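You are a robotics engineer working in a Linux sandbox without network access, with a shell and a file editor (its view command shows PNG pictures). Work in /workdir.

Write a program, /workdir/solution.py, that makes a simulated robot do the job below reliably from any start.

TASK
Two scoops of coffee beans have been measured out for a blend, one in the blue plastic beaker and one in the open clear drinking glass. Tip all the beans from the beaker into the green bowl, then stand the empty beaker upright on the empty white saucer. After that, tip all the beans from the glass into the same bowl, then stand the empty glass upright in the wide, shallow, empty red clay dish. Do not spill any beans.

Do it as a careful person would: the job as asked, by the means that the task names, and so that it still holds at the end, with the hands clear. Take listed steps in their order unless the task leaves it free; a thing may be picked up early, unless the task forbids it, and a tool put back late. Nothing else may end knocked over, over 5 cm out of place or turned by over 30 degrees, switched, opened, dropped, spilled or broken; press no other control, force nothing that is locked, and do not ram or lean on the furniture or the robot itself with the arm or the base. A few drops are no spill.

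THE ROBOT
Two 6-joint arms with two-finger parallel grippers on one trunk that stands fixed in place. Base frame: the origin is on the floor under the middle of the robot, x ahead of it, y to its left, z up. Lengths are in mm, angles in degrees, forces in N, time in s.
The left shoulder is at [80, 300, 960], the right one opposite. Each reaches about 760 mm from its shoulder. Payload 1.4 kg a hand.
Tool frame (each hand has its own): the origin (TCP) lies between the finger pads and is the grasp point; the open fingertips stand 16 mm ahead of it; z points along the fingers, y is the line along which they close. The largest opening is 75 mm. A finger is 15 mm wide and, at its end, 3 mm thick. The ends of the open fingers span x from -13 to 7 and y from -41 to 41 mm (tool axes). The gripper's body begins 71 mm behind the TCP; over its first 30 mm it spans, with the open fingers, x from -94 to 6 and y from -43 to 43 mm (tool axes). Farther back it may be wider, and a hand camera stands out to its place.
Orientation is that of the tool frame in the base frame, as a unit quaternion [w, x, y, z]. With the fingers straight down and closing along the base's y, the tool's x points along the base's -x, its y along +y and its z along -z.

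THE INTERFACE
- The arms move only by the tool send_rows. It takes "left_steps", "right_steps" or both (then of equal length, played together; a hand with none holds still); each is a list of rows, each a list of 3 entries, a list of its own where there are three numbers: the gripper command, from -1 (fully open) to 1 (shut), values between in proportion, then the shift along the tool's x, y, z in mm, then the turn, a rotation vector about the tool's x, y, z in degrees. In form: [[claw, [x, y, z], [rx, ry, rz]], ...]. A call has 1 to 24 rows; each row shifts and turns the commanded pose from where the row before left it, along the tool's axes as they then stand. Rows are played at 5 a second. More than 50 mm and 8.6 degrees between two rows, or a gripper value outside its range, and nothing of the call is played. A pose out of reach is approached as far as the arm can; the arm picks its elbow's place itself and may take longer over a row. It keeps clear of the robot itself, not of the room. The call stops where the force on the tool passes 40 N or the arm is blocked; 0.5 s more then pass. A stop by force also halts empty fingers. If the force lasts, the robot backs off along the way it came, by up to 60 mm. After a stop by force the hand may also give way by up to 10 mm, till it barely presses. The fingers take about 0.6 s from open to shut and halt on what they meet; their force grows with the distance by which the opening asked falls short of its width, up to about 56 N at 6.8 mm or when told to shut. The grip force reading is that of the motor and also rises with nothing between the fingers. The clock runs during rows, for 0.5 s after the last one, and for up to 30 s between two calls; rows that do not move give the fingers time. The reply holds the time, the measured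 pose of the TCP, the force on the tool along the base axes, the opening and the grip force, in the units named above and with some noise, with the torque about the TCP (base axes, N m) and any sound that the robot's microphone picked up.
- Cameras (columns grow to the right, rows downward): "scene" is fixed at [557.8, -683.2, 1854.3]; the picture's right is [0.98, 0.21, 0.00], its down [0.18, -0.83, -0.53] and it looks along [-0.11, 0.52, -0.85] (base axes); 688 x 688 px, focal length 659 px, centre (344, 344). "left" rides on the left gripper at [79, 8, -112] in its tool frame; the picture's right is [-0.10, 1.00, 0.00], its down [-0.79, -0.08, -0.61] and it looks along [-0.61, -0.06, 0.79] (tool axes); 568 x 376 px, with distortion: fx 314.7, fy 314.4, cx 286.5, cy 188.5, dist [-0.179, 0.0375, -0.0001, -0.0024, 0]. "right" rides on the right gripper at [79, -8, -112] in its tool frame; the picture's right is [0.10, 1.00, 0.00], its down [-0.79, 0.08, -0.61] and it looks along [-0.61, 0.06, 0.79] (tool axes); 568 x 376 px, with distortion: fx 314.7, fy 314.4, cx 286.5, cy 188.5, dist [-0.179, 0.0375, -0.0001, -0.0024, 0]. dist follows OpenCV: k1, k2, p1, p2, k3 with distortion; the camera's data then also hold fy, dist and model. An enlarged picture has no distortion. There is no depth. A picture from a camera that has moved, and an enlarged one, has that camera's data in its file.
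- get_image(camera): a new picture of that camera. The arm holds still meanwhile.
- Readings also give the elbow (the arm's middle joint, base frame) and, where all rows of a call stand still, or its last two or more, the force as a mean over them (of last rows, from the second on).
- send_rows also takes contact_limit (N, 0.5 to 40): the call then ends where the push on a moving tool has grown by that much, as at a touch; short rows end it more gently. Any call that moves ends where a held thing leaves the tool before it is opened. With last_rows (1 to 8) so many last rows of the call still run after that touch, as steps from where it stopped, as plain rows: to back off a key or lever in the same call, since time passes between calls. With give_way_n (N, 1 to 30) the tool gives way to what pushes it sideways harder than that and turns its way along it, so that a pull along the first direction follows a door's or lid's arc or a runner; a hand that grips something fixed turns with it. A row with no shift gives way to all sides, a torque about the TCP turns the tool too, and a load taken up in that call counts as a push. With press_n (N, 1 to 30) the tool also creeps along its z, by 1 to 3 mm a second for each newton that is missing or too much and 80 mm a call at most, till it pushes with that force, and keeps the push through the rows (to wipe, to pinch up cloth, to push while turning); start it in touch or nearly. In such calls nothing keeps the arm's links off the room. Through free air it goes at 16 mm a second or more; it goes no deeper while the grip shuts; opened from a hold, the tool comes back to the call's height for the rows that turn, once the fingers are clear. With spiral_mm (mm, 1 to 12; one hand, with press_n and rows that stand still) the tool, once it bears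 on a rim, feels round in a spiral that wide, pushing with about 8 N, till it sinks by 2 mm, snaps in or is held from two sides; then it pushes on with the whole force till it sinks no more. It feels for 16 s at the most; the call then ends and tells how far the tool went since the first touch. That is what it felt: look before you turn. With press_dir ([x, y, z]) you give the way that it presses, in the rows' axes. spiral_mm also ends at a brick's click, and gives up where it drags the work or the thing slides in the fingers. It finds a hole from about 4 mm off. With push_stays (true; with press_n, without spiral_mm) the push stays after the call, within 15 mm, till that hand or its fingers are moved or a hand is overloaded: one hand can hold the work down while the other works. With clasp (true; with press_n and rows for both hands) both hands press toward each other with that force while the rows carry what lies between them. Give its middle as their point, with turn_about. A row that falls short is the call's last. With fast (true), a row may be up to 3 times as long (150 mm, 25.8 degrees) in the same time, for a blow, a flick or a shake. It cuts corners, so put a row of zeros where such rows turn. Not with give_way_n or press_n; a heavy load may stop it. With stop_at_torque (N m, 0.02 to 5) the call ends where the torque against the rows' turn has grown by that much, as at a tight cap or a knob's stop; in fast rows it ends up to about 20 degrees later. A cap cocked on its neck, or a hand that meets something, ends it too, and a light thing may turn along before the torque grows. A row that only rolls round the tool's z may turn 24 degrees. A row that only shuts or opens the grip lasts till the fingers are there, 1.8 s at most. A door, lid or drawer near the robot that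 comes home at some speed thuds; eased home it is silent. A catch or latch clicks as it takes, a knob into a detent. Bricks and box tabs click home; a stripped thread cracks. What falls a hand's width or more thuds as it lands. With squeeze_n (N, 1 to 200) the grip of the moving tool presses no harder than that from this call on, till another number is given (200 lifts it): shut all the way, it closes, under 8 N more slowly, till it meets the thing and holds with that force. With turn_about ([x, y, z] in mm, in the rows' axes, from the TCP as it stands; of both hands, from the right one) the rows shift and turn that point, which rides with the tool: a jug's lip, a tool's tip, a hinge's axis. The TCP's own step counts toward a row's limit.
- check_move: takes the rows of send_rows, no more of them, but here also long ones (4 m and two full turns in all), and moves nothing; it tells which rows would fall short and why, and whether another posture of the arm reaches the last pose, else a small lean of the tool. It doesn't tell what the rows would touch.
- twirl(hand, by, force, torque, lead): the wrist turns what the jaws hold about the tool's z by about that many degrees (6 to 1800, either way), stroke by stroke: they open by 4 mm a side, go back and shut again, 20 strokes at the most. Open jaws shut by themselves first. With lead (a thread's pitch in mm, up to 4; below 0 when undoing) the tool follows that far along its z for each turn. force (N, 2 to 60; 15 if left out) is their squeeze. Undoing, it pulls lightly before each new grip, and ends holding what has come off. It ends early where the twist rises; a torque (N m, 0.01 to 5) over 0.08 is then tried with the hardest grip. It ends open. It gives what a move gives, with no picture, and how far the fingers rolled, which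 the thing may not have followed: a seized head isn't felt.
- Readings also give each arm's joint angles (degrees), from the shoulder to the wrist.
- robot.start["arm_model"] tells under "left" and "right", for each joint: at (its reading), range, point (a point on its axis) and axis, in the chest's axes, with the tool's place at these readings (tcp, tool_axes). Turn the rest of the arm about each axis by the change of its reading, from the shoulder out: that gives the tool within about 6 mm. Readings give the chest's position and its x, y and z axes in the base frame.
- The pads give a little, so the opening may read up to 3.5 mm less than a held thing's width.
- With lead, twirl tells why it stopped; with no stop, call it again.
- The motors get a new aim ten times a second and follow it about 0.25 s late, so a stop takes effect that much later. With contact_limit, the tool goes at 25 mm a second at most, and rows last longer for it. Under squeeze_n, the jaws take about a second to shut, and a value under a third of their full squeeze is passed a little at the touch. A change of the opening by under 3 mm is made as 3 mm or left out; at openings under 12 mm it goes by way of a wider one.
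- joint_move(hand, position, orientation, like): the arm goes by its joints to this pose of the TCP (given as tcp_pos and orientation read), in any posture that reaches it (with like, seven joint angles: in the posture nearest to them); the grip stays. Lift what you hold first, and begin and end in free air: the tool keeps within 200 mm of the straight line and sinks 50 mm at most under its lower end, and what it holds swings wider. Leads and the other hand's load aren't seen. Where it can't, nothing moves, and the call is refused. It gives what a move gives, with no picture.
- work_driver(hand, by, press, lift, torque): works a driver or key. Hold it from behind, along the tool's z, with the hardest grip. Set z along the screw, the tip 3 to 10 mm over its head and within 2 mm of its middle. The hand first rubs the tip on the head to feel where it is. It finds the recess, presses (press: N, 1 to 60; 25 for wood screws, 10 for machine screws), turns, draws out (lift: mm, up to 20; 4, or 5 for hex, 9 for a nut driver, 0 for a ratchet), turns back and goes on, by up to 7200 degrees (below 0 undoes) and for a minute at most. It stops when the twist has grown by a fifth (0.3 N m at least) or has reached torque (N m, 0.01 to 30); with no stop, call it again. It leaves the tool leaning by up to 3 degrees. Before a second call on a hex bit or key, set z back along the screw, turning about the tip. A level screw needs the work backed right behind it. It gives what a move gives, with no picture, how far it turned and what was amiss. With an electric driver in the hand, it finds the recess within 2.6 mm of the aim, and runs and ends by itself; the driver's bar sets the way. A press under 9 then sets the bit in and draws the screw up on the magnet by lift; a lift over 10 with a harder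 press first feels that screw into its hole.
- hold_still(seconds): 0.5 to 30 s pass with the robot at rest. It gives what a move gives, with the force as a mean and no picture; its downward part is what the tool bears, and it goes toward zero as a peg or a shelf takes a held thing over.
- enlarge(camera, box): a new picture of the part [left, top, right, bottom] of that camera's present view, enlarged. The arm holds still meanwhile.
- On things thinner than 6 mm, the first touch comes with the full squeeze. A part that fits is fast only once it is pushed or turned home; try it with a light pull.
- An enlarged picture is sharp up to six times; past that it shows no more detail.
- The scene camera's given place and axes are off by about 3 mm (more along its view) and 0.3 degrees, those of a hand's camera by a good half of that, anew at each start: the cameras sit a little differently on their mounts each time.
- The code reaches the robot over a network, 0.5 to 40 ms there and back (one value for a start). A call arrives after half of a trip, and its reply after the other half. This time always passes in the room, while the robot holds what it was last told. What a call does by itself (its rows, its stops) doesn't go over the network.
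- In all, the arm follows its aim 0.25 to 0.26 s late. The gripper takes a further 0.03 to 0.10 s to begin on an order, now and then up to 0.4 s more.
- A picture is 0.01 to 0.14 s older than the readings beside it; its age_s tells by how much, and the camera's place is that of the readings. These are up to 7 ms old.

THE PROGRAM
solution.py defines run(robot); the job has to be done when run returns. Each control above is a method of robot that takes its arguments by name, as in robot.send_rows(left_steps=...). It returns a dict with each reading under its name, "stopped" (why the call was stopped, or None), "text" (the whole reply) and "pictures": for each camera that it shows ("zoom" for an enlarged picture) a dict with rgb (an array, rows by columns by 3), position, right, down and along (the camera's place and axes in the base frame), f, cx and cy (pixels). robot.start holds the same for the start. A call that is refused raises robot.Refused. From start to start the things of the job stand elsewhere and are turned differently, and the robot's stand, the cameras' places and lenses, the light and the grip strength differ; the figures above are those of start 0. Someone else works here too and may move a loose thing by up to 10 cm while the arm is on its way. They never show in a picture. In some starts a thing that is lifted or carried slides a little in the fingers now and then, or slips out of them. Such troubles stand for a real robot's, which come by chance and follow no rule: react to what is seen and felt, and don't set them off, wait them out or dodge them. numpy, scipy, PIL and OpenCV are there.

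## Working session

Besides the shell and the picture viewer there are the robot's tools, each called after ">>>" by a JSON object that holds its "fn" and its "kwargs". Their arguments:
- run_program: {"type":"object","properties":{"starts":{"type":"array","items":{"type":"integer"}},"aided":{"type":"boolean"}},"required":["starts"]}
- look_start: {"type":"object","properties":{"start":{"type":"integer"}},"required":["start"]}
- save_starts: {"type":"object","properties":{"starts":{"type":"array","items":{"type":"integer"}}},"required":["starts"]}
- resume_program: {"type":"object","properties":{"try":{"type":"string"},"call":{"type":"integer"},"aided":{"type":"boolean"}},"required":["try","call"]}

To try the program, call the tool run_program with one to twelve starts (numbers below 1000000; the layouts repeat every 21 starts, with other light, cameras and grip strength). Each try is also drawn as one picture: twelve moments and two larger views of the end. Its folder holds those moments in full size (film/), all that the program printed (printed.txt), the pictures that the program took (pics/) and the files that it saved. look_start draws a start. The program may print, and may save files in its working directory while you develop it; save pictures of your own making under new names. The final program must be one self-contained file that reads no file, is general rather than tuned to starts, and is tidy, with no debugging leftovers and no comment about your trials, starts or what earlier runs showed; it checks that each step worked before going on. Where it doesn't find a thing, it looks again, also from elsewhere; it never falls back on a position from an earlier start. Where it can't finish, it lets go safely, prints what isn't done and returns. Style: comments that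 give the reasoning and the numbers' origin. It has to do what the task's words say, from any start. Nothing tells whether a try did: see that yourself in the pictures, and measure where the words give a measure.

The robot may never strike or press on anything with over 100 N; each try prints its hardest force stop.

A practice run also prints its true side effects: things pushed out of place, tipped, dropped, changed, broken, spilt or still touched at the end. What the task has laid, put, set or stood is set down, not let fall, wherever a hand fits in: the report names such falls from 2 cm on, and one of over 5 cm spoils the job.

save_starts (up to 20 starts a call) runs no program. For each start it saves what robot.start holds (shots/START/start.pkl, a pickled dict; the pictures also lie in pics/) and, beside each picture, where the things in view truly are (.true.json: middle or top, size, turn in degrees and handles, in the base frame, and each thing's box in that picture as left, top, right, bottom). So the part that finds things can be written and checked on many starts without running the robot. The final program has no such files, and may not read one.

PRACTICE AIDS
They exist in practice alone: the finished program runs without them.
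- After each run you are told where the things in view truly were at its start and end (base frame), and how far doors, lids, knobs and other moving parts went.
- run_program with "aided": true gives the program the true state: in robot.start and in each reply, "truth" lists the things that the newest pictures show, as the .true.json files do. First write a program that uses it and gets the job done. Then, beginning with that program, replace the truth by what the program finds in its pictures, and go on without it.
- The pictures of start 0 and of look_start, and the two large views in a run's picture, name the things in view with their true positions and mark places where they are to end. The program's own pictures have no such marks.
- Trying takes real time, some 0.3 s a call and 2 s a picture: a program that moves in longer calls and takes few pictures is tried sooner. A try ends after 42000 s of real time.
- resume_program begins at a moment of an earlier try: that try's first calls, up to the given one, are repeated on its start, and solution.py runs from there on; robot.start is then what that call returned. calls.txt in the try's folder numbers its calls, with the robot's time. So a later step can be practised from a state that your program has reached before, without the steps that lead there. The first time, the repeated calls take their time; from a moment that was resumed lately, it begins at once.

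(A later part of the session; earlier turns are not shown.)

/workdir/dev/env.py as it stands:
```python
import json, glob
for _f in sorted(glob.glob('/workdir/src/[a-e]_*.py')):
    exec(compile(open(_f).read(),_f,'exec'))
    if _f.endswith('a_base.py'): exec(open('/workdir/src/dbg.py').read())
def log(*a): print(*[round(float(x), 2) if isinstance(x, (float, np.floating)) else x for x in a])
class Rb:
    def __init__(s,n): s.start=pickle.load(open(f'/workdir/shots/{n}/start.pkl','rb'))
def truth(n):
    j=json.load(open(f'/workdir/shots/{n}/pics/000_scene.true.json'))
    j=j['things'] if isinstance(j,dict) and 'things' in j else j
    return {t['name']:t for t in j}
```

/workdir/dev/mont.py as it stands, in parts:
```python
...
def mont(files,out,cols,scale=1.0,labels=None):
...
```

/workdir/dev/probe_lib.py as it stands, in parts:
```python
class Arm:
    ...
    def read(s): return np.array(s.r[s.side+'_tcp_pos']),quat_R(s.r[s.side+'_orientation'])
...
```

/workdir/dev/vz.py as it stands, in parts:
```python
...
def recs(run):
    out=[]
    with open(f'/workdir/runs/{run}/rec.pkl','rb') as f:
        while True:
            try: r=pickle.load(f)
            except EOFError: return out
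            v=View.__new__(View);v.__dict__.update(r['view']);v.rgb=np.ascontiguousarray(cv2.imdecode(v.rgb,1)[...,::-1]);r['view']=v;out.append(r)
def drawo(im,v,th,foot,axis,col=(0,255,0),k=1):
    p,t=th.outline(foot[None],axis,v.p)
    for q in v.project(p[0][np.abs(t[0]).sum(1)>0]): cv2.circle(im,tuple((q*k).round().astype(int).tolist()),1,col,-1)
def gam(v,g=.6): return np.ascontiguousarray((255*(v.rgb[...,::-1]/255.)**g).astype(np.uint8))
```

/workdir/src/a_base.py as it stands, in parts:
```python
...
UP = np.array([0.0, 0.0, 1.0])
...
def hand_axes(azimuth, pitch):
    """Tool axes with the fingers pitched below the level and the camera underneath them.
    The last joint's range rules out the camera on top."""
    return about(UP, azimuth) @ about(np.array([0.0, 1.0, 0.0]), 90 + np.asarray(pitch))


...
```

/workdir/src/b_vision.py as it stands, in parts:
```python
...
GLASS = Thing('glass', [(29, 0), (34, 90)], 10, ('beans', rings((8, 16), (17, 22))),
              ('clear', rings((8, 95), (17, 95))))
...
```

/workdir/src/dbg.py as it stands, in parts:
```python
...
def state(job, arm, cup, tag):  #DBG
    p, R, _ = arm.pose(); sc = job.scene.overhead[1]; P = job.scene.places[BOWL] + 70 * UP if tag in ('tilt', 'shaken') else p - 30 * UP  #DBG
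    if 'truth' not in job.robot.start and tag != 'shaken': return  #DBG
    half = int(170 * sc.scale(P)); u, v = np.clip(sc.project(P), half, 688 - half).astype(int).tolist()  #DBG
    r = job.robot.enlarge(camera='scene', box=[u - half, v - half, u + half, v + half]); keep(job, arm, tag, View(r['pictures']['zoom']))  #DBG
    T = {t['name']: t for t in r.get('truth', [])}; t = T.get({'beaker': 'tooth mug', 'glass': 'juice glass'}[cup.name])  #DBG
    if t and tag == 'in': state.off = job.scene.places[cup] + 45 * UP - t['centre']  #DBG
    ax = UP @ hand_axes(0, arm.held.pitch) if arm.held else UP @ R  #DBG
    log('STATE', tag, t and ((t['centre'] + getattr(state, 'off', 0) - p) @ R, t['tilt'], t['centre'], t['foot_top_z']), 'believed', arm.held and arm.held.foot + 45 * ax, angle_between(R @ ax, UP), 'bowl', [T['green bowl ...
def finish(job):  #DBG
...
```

View /workdir/dev/m1.png

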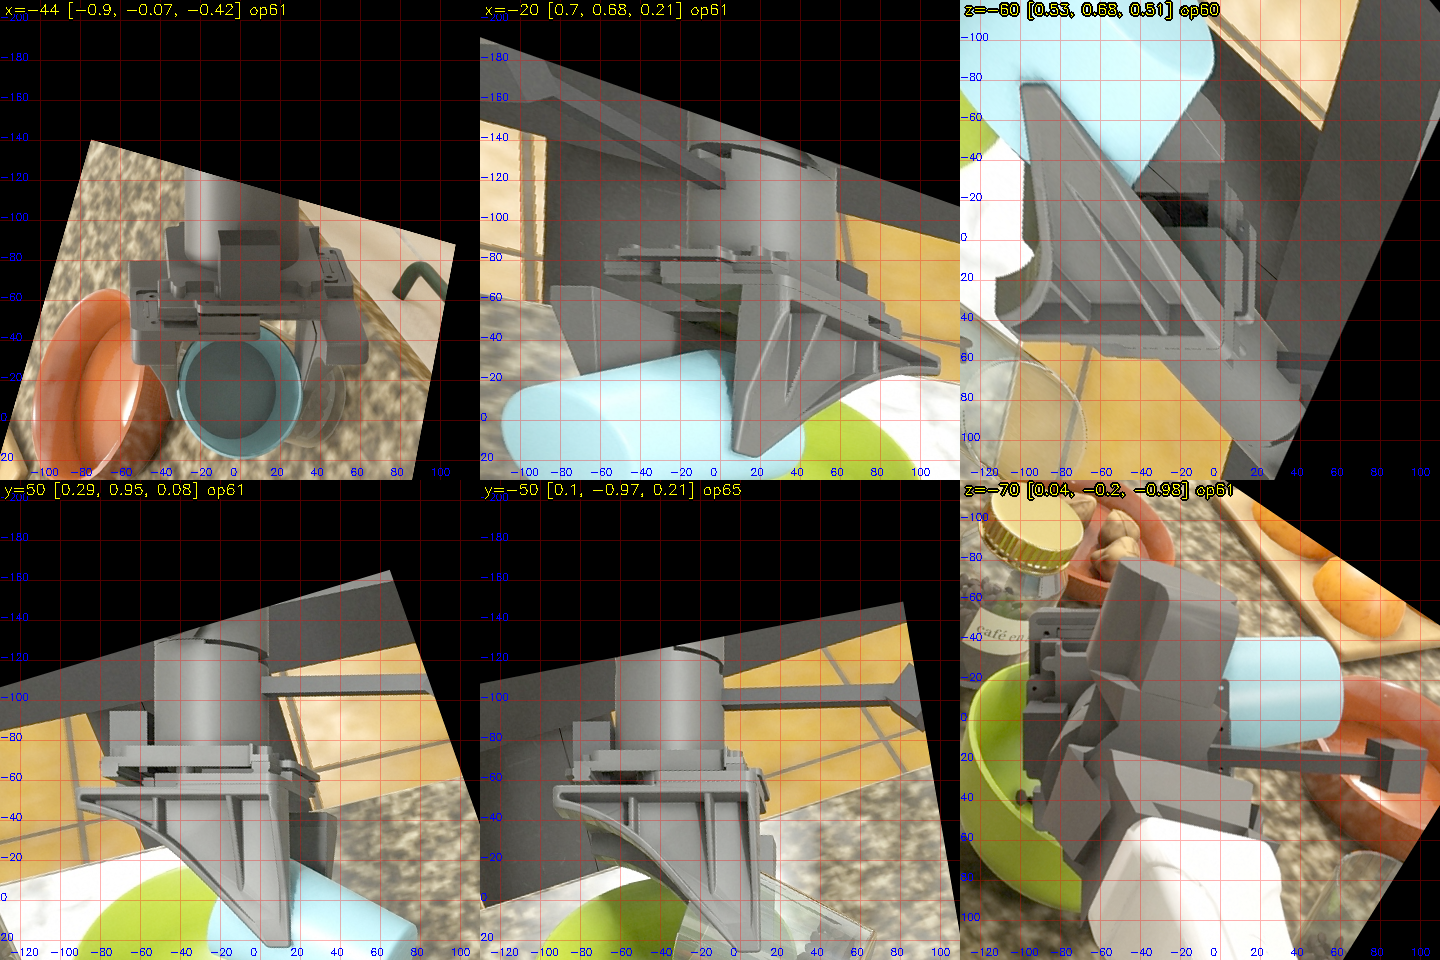

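```bash
cd /workdir && grep -E "sight" runs/007_start4/log.txt | sed 's/  */ /g; s/ sd .*//; s/sight //' | awk 'NR<=15 || NR>19' | head -26; grep -B13 "did not land" runs/007_start4/log.txt | grep " t " | sed 's/  */ /g; s/ q \[[^]]*\]//; s/ op .*//' ; grep errors runs/007_start*/log.txt | sed 's/  */ /g'
python3 - <<'EOF'
exec(open('dev/env.py').read());exec(open('dev/vz.py').read())
ims=[]
for run in ('007_start4','007_start19'):
  H=[r for r in recs(run) if r['tag']=='hand' and r['side']=='right' and r['held']];h=H[1]['held']
  for r in H[:3]+H[-2:-1]:
        v=r['view'];im=gam(v,.7);p,R,_=r['pose'];drawo(im,v,GLASS,p+R@h[1],R@(UP@hand_axes(0,h[2])));ims.append(im[:330,110:470])
mont(ims,'dev/m1.png',4,1)
EOF
```

```text
 left [ 7.6 3.1 80.6 60.6 89.6 -0.4] innov [-5. 16.1 1.3] [-0.8 -2.6 -3.3]
 left [ 23.8 4.9 96.7 10.8 100.5 -79.1] innov [ 3. -0.8 2.1] [ 0.5 0.1 -0.2]
 left [ 8.4 -5.5 107.1 11.6 109.5 94. ] innov [-0.8 -0. 1.8] [-0.1 0.1 -0.4]
 left [ 27.3 -2.6 133.8 -15.8 92.8 2.7] FAILED
 left [ 27.2 5.8 126.8 -17.3 92.8 2.7] FAILED
 left [ 27.3 12.2 120.3 -17.1 92.3 2.8] FAILED
 left [ 27.4 8.4 120.7 -17.3 93.1 2.9] FAILED
 left [ 23.6 47.2 49.2 31.9 90. -75.6] innov [ 1.3 -2.3 -3.6] [ 0.5 0.3 -0. ]
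 left [ 38.3 56.2 45.8 20.9 149.8 -114.2] innov [ 4.6 -2.3 -1.2] [0.6 0.7 0.1]
 left [ -4.2 14.6 106.7 -10.6 92.9 2.8] FAILED
 left [ -4.2 18.8 106.8 -11. 92.9 2.8] innov [ 0.6 -1.9 -0.4] [-0.3 0.2 0. ]
 left [ -4.2 14.6 107.4 -11. 93. 3. ] FAILED
 left [ -4.1 19. 107.2 -11.1 93.1 3. ] innov [-0.4 0.6 0.9] [0.1 0. 0.3]
 right [ 7.5 3.4 79.8 61.2 89.4 -0.5] innov [-9.5 6.6 3.2] [-1.4 -1.7 -0.9]
 right [ 20.5 2.9 99. 8.8 93.1 -82.6] innov [1.7 2. 1.1] [-0.2 -0.1 0.1]
 right [ 19.6 12.5 115.3 -17.2 88.1 0.1] FAILED
 right [ 25.5 48. 48.3 30.9 83.6 -78.8] innov [ 1.5 3.4 -2.1] [-0.5 0.4 0.3]
 right [ 41.1 57.4 44.4 17.1 146.7 -115.2] innov [ 1.9 4.1 -1.4] [-0.7 0.2 -0.1]
 right [ 2.2 19.6 101.9 -12.6 88.1 0.3] FAILED
 right [ 2.4 19.5 98.5 -4.9 88.4 0.5] FAILED
 right [ 2.1 18.2 101.6 -9.6 88.4 0.6] FAILED
 right [ 2.4 19.3 100.6 -8. 88.4 0.5] FAILED
 right [ 2.2 18.4 99.1 -4.3 88.5 0.5] FAILED
 right [ 2.1 22.8 99.1 -4.2 88.3 0.3] innov [ 2.2 3.4 -2.8] [ 0.2 0.1 -0.1]
 right [ 6.6 21.7 95.6 -1.5 105. 10.1] FAILED
 right [ 6.6 26.2 95.9 -1.4 105. 10.2] innov [ 0.6 -0.4 -1. ] [-0. 0.1 -0.1]
 l t 130.0 n 1 at [ 584.1 355.8 1022. ] miss [1. 0.8 1.2] [-0.1 0.1 -0.3 0. -0.1 -0.4] droop [-0.2 -0.2 -0.3 -0.4 -0.4 -0.3] F [-8.7, -1.8, -3.5]
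 l t 132.8 n 7 at [587.8 356.3 985.2] miss [1.9 0.9 5.3] [-0.1 -0.2 -0.4 -0.2 -0.1 -0.4] droop [-0.2 -0.2 -0.3 -0.4 -0.4 -0.3] F [-1.5, -0.7, 1.4]
 l t 133.5 n 1 at [584.7 355.2 979.1] miss [-1.3 -0.3 -0.8] [ 0. -0.2 0.4 -0.2 -0.1 -0.4] droop [-0.2 -0.2 -0. -0.4 -0.4 -0.3] F [-2.4, -0.4, 1.5]
 l t 134.2 n 1 at [584.8 356.1 979.6] miss [-1.2 0.6 -0.4] [-0.1 -0.2 0.3 -0.1 -0.1 -0.4] droop [-0.2 -0.2 -0.3 -0.4 -0.4 -0.3] F [-5.9, -0.5, -1.6]
 l t 134.9 n 1 at [587.5 356.3 984.4] miss [1.5 0.8 4.5] [-0.1 -0.2 -0.2 -0.4 -0.1 -0.4] droop [-0.2 -0.2 -0.6 -0.4 -0.4 -0.3] F [-1.9, 0.0, -0.2]
 l t 137.3 n 4 at [588.3 355.8 979.3] miss [2.2 0.2 5.3] [-0. -0.2 -0.3 -0.4 -0.1 -0.3] droop [-0.2 -0.2 -0.6 -0.4 -0.4 -0.3] F [0.0, -0.7, 3.0]
runs/007_start19/log.txt:errors [-1. 0.4 -0.2 -0. -3.1 1.7 -1.3 3.4 -0.1 0.2 -0.5 0.6 0.6 1.2 0.4 -0.1 -0.1 -0.1 -0. ]
runs/007_start19/log.txt:errors [ 0.3 0.5 0.2 -3.5 1.1 -2.1 -12. 0.3 3.3 -0.3 -0.5 0.4 0.3 1.7 0.7 -2.2 -0.2 -0. -0. ]
runs/007_start4/log.txt:errors [ -0.8 0.6 -0.3 -1.9 -3.2 -2.9 -13.7 9. 3.4 0.2 -0.3 0.5 0.6 0.4 1. 0.2 -0. 0. -0. ]
runs/007_start4/log.txt:errors [ 0.1 1. -0.9 -0.5 1.6 -0.2 -12.5 9.6 0.7 -0.1 -0.6 0.7 0.4 0.9 -0.9 -0.8 -0. -0. 0. ]
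```

View /workdir/dev/m1.png

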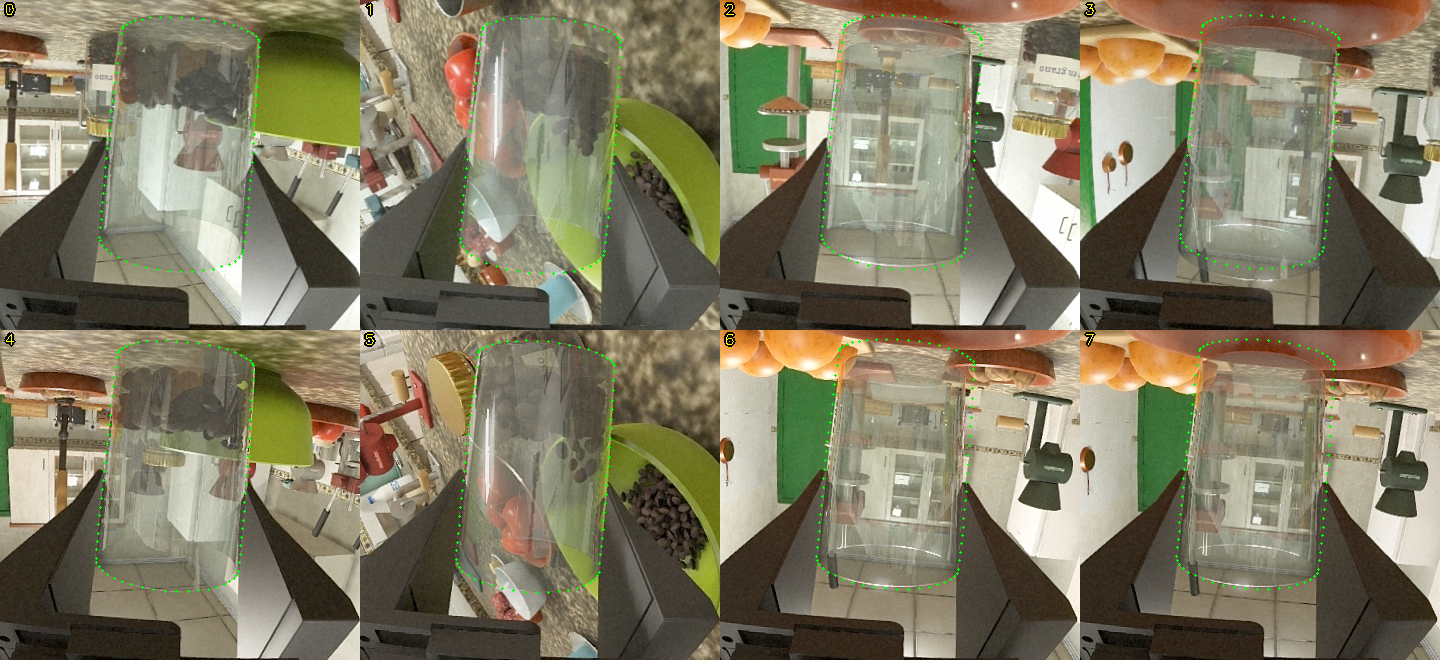

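```bash
cd /workdir && grep -E "STATE|SETBACK|hold|pour|show" runs/007_start19/log.txt | sed 's/array//g; s/  */ /g; s/\.0\b//g; s/believed/b/' | cut -c1-150 | tail -27;  for s in 4 19; do grep "  r t " runs/007_start$s/log.txt | sed 's/.* r t \([0-9.]*\) .* op \([0-9.]*\).*/\1 \2/' | awk '{if($2!=p) printf "%s:%s ",$1,$2; p=$2}'; echo; done
```

```text
STATE shaken (([10.1, 5. , 12.6]), 119, [605, -93, 1067], [1007, 1128]) b [13.6 0. 10.4] 120.32 bowl [[647, -65, 938], 83]
show [ 53.3 22.1 73. 49.1 146.8 110.2]
SETBACK the bowl has been moved
 hold beaker [53. 0. 29.1] 24.38 rating 0.8 was [54.8 0. 28.6] 23.88
 hold beaker [52.7 0.5 29.4] 26.88 rating 0.8 was [53. 0. 29.1] 24.38
STATE hover (([14. , 0.2, 8.6]), 4, [592, 336, 964], [916, 1011]) b [12.6 0. 9. ] 4.64 bowl [[652, -70, 938], 84]
STATE down (([13.7, -0.9, 9.1]), 3, [594, 336, 951], [904, 998]) b [12.6 0. 9. ] 3.44 bowl [[652, -70, 938], 84]
STATE in (([15.4, -0.4, 12.6]), 0, [511, -174, 945], [900, 990]) b None 0 bowl [[652, -70, 938], 84]
 hold glass [55.6 0.5 30.6] 23.59 rating 0.71 was [56.6 -0. 30.6] 23.59
STATE lifted (([16.5, -0.2, 12.6]), 3, [509, -174, 971], [924, 1018]) b [14.4 0. 12.6] 3.18 bowl [[652, -70, 938], 84]
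 pour 53.05 to 130 step 13 turn 40,55,70,60,40 spout 60,50,40,40,45 pull 10,10,0,10,20 rise 58,16,17,27,50 slack 9,8,7,7,3
 hold glass [54.9 0.5 32.1] 24.09 rating 0.63 was [55.6 0. 30.6] 23.59
STATE tilt (([16.9, 0.1, 13.9]), 75, [685, -133, 1017], [960, 1074]) b [13.8 0. 13.7] 74.66 bowl [[652, -70, 938], 84]
STATE tilt (([14.2, -0.5, 14.3]), 84, [683, -127, 1020], [968, 1071]) b [13.8 0. 13.7] 84.71 bowl [[652, -70, 938], 84]
STATE tilt (([13.9, 1.4, 20.9]), 89, [698, -113, 1017], [969, 1066]) b [13.8 0. 13.7] 94.47 bowl [[652, -70, 938], 84]
STATE tilt (([12.3, 0.8, 21. ]), 97, [693, -108, 1029], [977, 1082]) b [13.8 0. 13.7] 104.7 bowl [[652, -70, 938], 84]
STATE tilt (([12.4, 1.2, 21.7]), 102, [688, -110, 1040], [984, 1096]) b [13.8 0. 13.7] 109.8 bowl [[652, -70, 938], 84]
STATE tilt (([12.2, 1.1, 22.4]), 107, [672, -113, 1038], [980, 1096]) b [13.8 0. 13.7] 114.6 bowl [[652, -70, 938], 84]
STATE tilt (([12.2, 0.8, 22.3]), 113, [676, -108, 1069], [1008, 1130]) b [13.8 0. 13.7] 119.72 bowl [[652, -70, 938], 84]
STATE tilt (([10.7, 0.5, 21.6]), 118, [661, -109, 1072], [1009, 1135]) b [13.8 0. 13.7] 124.84 bowl [[652, -70, 938], 84]
STATE tilt (([10.6, -0.6, 21.3]), 123, [648, -110, 1071], [1006, 1135]) b [13.8 0. 13.7] 129.94 bowl [[652, -70, 938], 84]
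STATE shaken (([10.5, 0. , 21.5]), 123, [648, -110, 1066], [1002, 1130]) b [13.8 0. 13.7] 130.21 bowl [[652, -70, 938], 84]
show [ 17.3 39.4 46.5 45.5 84.4 -73.4]
SETBACK the bowl has been moved
 hold glass [41.6 1.5 43. ] 22.59 rating 0.61 was [54.9 0. 32.1] 24.09
 hold glass [41.3 -1.5 42.7] 23.59 rating 0.6 was [41.6 0. 43. ] 22.59
 hold glass [31.3 0.5 28.5] 18.09 rating 0.59 was [41.3 -0. 42.7] 23.59
9.6:74.9 215.3:65.8 226.1:65.5 284.3:64.5 293.5:64.2 330.4:63.7 346.7:62.9 
9.7:74.9 191.1:66.5 193.0:66.2 268.0:64.6 
```

```bash
cd /workdir && ls && cat build.sh && wc -l src/*.py && cat src/a_base.py src/b_vision.py
```

```text
build.sh
dev
pics
runs
shots
solution.py
src
start0
#!/bin/bash
# build.sh        -> development build (with logging); build.sh final -> tidy build
cd /workdir
if [ "$1" = final ]; then cat src/[a-f]_*.py | grep -v '#DBG' > solution.py
else cat src/a_base.py src/dbg.py src/[b-f]_*.py > solution.py; fi
python3 -c "import ast;ast.parse(open('solution.py').read())" && wc -l solution.py
  213 src/a_base.py
  120 src/b_vision.py
  260 src/c_arm.py
  126 src/d_scene.py
   25 src/dbg.py
  113 src/e_plan.py
  242 src/f_job.py
 1099 total
"""Tip the beans from the beaker and the glass into the bowl, and stand each cup in its place.

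The scene camera finds the things by their outlines. The arms' readings can be centimetres off,
so each hand is calibrated against the scene camera through the granite's speckle, which both
cameras see. A cup is taken from the side and poured by rolling the wrist about the cup's lip.
Lengths are in mm and angles in degrees, in the base frame as the scene camera sees it.
"""
import copy
import itertools
from collections import namedtuple

import cv2
import numpy as np
from scipy.optimize import least_squares
from scipy.spatial.distance import cdist
from scipy.spatial.transform import Rotation

UP = np.array([0.0, 0.0, 1.0])
COUNTER = 900.0  # height of the worktop


class Trouble(Exception):
    """The job cannot go on."""


class Setback(Trouble):
    """A step did not work, but may after a fresh look."""


# ---------------------------------------------------------------- geometry

def unit(v):
    return v / np.linalg.norm(v, axis=-1, keepdims=True)


def rot(vector):
    """Rotation matrices from rotation vectors."""
    vector = np.asarray(vector, float)
    flat = Rotation.from_rotvec(vector.reshape(-1, 3), degrees=True).as_matrix()
    return flat.reshape(vector.shape + (3,))


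def about(axis, angle):
    return rot(np.asarray(angle, float)[..., None] * axis)


def rotvec(matrix):
    return Rotation.from_matrix(matrix).as_rotvec(degrees=True)


def apply(matrix, v):
    return np.einsum('...ij,...j->...i', matrix, v)


def angle_about(axis, a, b):
    """The signed turn about axis that takes the direction a to b."""
    return np.degrees(np.arctan2(np.cross(a, b) @ axis, (a * b).sum(-1) - (a @ axis) * (b @ axis)))


def angle_between(a, b):
    return np.degrees(np.arccos(np.clip((unit(a) * unit(b)).sum(-1), -1, 1)))


def heading(azimuth):
    return about(UP, azimuth)[..., 0]


def azimuth_of(v):
    return np.degrees(np.arctan2(v[..., 1], v[..., 0]))


def hand_axes(azimuth, pitch):
    """Tool axes with the fingers pitched below the level and the camera underneath them.
    The last joint's range rules out the camera on top."""
    return about(UP, azimuth) @ about(np.array([0.0, 1.0, 0.0]), 90 + np.asarray(pitch))


# ---------------------------------------------------------------- pictures

class View:
    """A picture with its camera: place p and axes R (right, down, along)."""

    def __init__(self, picture):
        self.rgb = np.ascontiguousarray(picture['rgb'])
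        self.size = np.array(self.rgb.shape[1::-1])
        self.p = np.array(picture['position'], float)
        axes = np.column_stack([picture['right'], picture['down'], picture['along']])
        self.R = Rotation.from_matrix(axes).as_matrix()
        self.f = np.array([picture['f'], picture.get('fy', picture['f'])])
        self.centre = np.array([picture['cx'], picture['cy']]) - 0.5  # to pixel indices
        self.dist = np.array(picture.get('dist', np.zeros(5)), float)

    def placed(self, p, R):
        other = copy.copy(self)
        other.p, other.R = p, R
        return other

    def _distort(self, xy):
        if not self.dist.any():
            return xy
        k1, k2, p1, p2, k3 = self.dist
        x, y = np.clip(xy[..., 0], -3, 3), np.clip(xy[..., 1], -3, 3)
        r2 = x * x + y * y
        gain = 1 + r2 * (k1 + r2 * (k2 + r2 * k3))
        return np.stack([x * gain + 2 * p1 * x * y + p2 * (r2 + 2 * x * x),
                         y * gain + 2 * p2 * x * y + p1 * (r2 + 2 * y * y)], -1)

    def project(self, points):
        local = (points - self.p) @ self.R
        xy = local[..., :2] / np.maximum(local[..., 2:], 1e-3)
        return self._distort(xy) * self.f + self.centre

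    def rays(self, pixels):
        xy = seen = (pixels - self.centre) / self.f
        for _ in range(12):
            xy = xy + seen - self._distort(xy)
        return np.concatenate([xy, np.ones_like(xy[..., :1])], -1) @ self.R.T

    def on_counter(self, pixels):
        rays = self.rays(pixels)
        return self.p + rays * (COUNTER - self.p[2]) / np.minimum(rays[..., 2:], -1e-6)

    def inside(self, pixels):
        return ((pixels > 2) & (pixels < self.size - 3)).all(-1)

    def scale(self, point):
        """Pixels per mm at a point."""
        return self.f[0] / max((point - self.p) @ self.R[:, 2], 50.0)


def sample(image, pixels):
    """An image's values at an array of pixels; 0 outside it."""
    flat = np.clip(pixels, -1e4, 1e4).astype(np.float32).reshape(-1, 2)
    block = np.resize(flat, (len(flat) // 1024 + 1, 1024, 2))  # OpenCV takes no long lists
    values = cv2.remap(image, block, None, cv2.INTER_LINEAR).reshape((-1,) + image.shape[2:])
    return values[:len(flat)].reshape(pixels.shape[:-1] + image.shape[2:])


def blur(image, sigma):
    return cv2.GaussianBlur(image, (0, 0), sigma)


def grey(rgb):
    return cv2.cvtColor(rgb, cv2.COLOR_RGB2GRAY).astype(np.float32)


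def speckle(image):
    """The fine pattern of a grey picture, freed of lighting and contrast."""
    detail = blur(image, 0.9) - blur(image, 4)
    return detail / np.sqrt(blur(detail * detail, 6) + 4)


class CounterMap:
    """The granite's pattern from above, made of scene pictures; a hand camera is located on it."""
    CORNER = np.array([300.0, -750.0])  # with CELLS, covers all that the hands' cameras see well
    CELLS = (560, 1000)
    STEP = 1.5  # the speckles are 5 to 10 mm across
    HALF = 14  # half of a matched patch in pixels: a dozen speckles

    def __init__(self, views):
        x, y = np.meshgrid(*(c + self.STEP * np.arange(n) for c, n in zip(self.CORNER, self.CELLS)))
        points = np.stack([x, y, np.full_like(x, COUNTER)], -1)
        self.image = np.zeros(x.shape, np.float32)  # 0 stands for unseen
        for view in views:
            pixels = view.project(points)
            seen = view.inside(pixels)
            self.image[seen] = sample(grey(view.rgb), pixels)[seen] + 1

    def _matches(self, view, pattern, reach):
        """Points of the counter, and the pixels at which they really show."""
        half, (width, height) = self.HALF, view.size
        points = view.on_counter(np.stack(np.meshgrid(np.arange(width), np.arange(height)), -1))
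        drawn = sample(self.image, (points[..., :2] - self.CORNER) / self.STEP)
        # Seen flatter than about 13 degrees the pattern is smeared.
        usable = (drawn > 0) & (np.linalg.norm(points - view.p, axis=-1) < 4.5 * (view.p[2] - COUNTER))
        usable = cv2.erode(usable.astype(np.uint8), np.ones((half + 1, half + 1), np.uint8))
        drawn, padded = speckle(drawn), np.pad(pattern, reach)
        found = []
        for y, x in itertools.product(range(half, height - half, half), range(half, width - half, half)):
            if not usable[y, x]:
                continue
            patch = drawn[y - half:y + half + 1, x - half:x + half + 1]
            window = padded[y - half:y + half + 1 + 2 * reach, x - half:x + half + 1 + 2 * reach]
            likeness = cv2.matchTemplate(window, patch, cv2.TM_CCOEFF_NORMED)
            _, best, _, (i, j) = cv2.minMaxLoc(likeness)
            if best > 0.45 and 0 < i < 2 * reach and 0 < j < 2 * reach:
                du, dv = ((c - a) / (4 * b - 2 * a - 2 * c + 1e-9)
                          for a, b, c in (likeness[j, i - 1:i + 2], likeness[j - 1:j + 2, i]))
                found.append([*points[y, x], x + i - reach + du, y + j - reach + dv])
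        return np.hsplit(np.reshape(found, (-1, 5)), [3])

    def locate(self, view, reach):
        """The view at its true pose with that pose's covariance, or None. The view's given pose
        may be wrong by reach pixels."""
        pattern = speckle(grey(view.rgb))
        for window, tolerance in ((reach, 4), (10, 2), (4, 1)):
            points, pixels = self._matches(view, pattern, window)
            if len(points) < 20:
                return None
            flat = (view.rays(pixels) @ view.R)[:, :2] * view.f
            _, agree = cv2.findHomography(points[:, :2], flat, cv2.RANSAC, tolerance, maxIters=20000)
            if agree is None or agree.sum() < 20:  # overlapping patches agree by chance up to a dozen
                return None
            points, pixels = points[agree.ravel() > 0], pixels[agree.ravel() > 0]

            def shifted(x, view=view):
                return view.placed(view.p + x[:3], rot(x[3:]) @ view.R)

            fit = least_squares(lambda x: np.r_[(shifted(x).project(points) - pixels).ravel(), x / 30],
                                np.zeros(6), loss='soft_l1', f_scale=0.5)
            view = shifted(fit.x)
        return view, np.linalg.inv(fit.jac.T @ fit.jac) * 0.6 ** 2  # 0.6 pixels of matching noise



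# ---------------------------------------------------------------- the things

def rings(*circles):
    """Spots on level circles, each given by its radius and height."""
    return np.vstack([radius * heading(np.arange(0, 360, 30)) + height * UP for radius, height in circles])


def grid(*axes):
    return np.stack(np.meshgrid(*axes, indexing='ij'), -1).reshape(-1, len(axes))


class Thing:
    """A round thing of the job: its profile (radius and height, from foot to rim), the height of
    its floor, spots that show a colour, and more such spots that tell it from its look-alikes."""

    def __init__(self, name, profile, floor, colour, mark=None):
        self.name, self.profile, self.floor = name, profile, floor
        self.colour, self.mark = colour, mark or colour
        self.radius, self.height = profile[-1]

    def outline(self, foot, axis, eye):
        """Points on the edges seen from eye, for a whole array of placings, and the stretch of edge
        that each point stands for (none where the thing itself hides it)."""
        foot, axis = (a[:, None] for a in np.broadcast_arrays(foot, axis))
        above = ((eye - foot) * axis).sum(-1, keepdims=True)
        near = eye - foot - above * axis
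        away = np.linalg.norm(near, axis=-1, keepdims=True) + 1e-6
        near = near / away
        side = np.cross(axis, near)
        points, stretches, grazing = [], [], []
        for (r0, h0), (r1, h1) in zip(self.profile, self.profile[1:]):
            slope = (r1 - r0) / (h1 - h0)
            cos = np.clip((r0 + slope * (above - h0)) / away, -1, 1)  # where sight grazes this cone
            grazing.append(cos)
            h = np.arange(h0 + 2.0, h1, 4)[:, None]
            for sin in np.sqrt(1 - cos ** 2), -np.sqrt(1 - cos ** 2):
                out = cos * near + sin * side
                points.append(foot + (r0 + slope * (h - h0)) * out + h * axis)
                stretches.append(4 * (axis + slope * out) * (sin != 0) * np.ones_like(h))
        cos, sin, _ = heading(np.arange(0, 360, 7.5)).T[..., None]
        for (r, h), limit, facing in (self.profile[0], grazing[0], -1), (self.profile[-1], grazing[-1], 1):
            points.append(foot + r * (cos * near + sin * side) + h * axis)
            shown = (cos > limit) | (facing * (above - h) > 0)
            stretches.append(np.radians(7.5) * r * (cos * side - sin * near) * shown)
        return np.concatenate(points, 1), np.concatenate(stretches, 1)


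# The sizes are measured in enlarged pictures. The glass has no colour but that of its beans. A gold
# band tells the saucer from a white bowl, and a plain floor the dish from those that hold food.
BEAKER = Thing('beaker', [(27, 0), (32, 90)], 3, ('blue', rings((24, 40), (27, 80))))
GLASS = Thing('glass', [(29, 0), (34, 90)], 10, ('beans', rings((8, 16), (17, 22))),
              ('clear', rings((8, 95), (17, 95))))
BOWL = Thing('bowl', [(36, 0), (50, 12), (66, 35), (75, 75)], 5, ('green', rings((62, 55), (68, 70))))
SAUCER = Thing('saucer', [(35, 0), (59.5, 15)], 5, ('white', rings((25, 5), (46, 10))),
               ('gold', rings((57, 15), (58, 15))))
DISH = Thing('dish', [(62, 0), (68, 36)], 4, ('red', rings((40, 20), (59, 26))),
             ('plain', rings((12, 4), (26, 4), (40, 4))))
THINGS = BEAKER, BOWL, SAUCER, DISH, GLASS


class Clues:
    """The edges and colours of a picture at the scale of a place in it. free is 1 for the pixels
    that nothing known hides."""

    def __init__(self, view, place, free):
        self.view, self.px, self.free = view, view.scale(place), free
        image = blur(np.sqrt(view.rgb.astype(np.float32)) * 16, 0.8)  # the root evens out shadows
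        gx, gy = cv2.Sobel(image, -1, 1, 0) / 8, cv2.Sobel(image, -1, 0, 1) / 8
        # An edge counts by how far it stands out from its surroundings and from the cameras' grain,
        # so the faint rim of the glass weighs about as much as a bold one.
        self.energy = (gx * gx + gy * gy).sum(-1)
        norm = self.energy + blur(self.energy, 3 * self.px) + 4
        self.edges = np.dstack([(gx * gx - gy * gy).sum(-1), (2 * gx * gy).sum(-1)]) / norm[..., None]

    def edge_support(self, thing, foot, axis, soft):
        """For each placing, the length of its outline that edges bear out within about soft mm,
        and the length in view."""
        points, stretches = thing.outline(foot, axis, self.view.p)
        pixels = self.view.project(points)
        tx, ty = np.moveaxis(self.view.project(points + stretches / 10) - pixels, -1, 0) * 10 / self.px
        length = np.hypot(tx, ty) + 1e-6
        edges = sample(blur(self.edges, soft * self.px), pixels)
        along = (edges[..., 0] * (ty * ty - tx * tx) - 2 * edges[..., 1] * tx * ty) / length ** 2
        length = length * sample(self.free, pixels)
        return (np.minimum(along / 0.3, 1) * length).sum(-1), length.sum(-1)  # a clean edge gives 0.3

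    def tinted(self, colour):
        """The pixels of a colour, with room for any cast, shade and gloss."""
        rgb = blur(self.view.rgb.astype(np.float32), 1.2) / 255
        hue, saturation, value = np.moveaxis(cv2.cvtColor(rgb, cv2.COLOR_RGB2HSV), -1, 0)
        blue = (abs(hue - 190) < 30) & (saturation > 0.22)
        # Granite varies by a quarter of its brightness, and by a tenth or more behind glass.
        mean = blur(value, 4 * self.px)
        mottle = np.sqrt(blur((value - mean) ** 2, 3 * self.px)) / (mean + 0.03)
        return {'blue': blue,
                'green': (abs(hue - 78) < 22) & (saturation > 0.45),
                'red': ((hue < 23) | (hue > 350)) & (saturation > 0.25),
                'white': (saturation < 0.25) & (value > 0.45),
                'gold': (abs(hue - 48) < 25) & (saturation > 0.2) & (value > 0.55),
                'beans': ~blue & (saturation < 0.45) & (value < 0.55) & ((mottle < 0.14) | (mean < 0.2)),
                'clear': (mottle > 0.07) | (saturation > 0.45),
                'plain': blur(self.energy, 1.5 * self.px) * self.px ** 2 < 40}[colour]

    def colour_share(self, foot, colour, spots):
        """For each upright placing, the share of the spots in view that show the colour."""
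        pixels = self.view.project(foot[..., None, :] + spots)
        free = sample(self.free, pixels)
        shown = sample(self.tinted(colour).astype(np.float32), pixels) * free
        return (shown.sum(-1) + 0.5) / (free.sum(-1) + 1)

    def fit(self, thing, around, reach):
        """The best upright placing near a given one, with its edge support."""
        for span, step, soft in (reach, 2.0, 1.2), (2.0, 0.5, 0.7):
            feet = around + grid(*[np.arange(-span, span + 0.1, step)] * 2, [0])
            borne, seen = self.edge_support(thing, feet, UP, soft)
            best = np.argmax(borne / (seen + 50))
            around = feet[best]
        return around, borne[best], seen[best]
```

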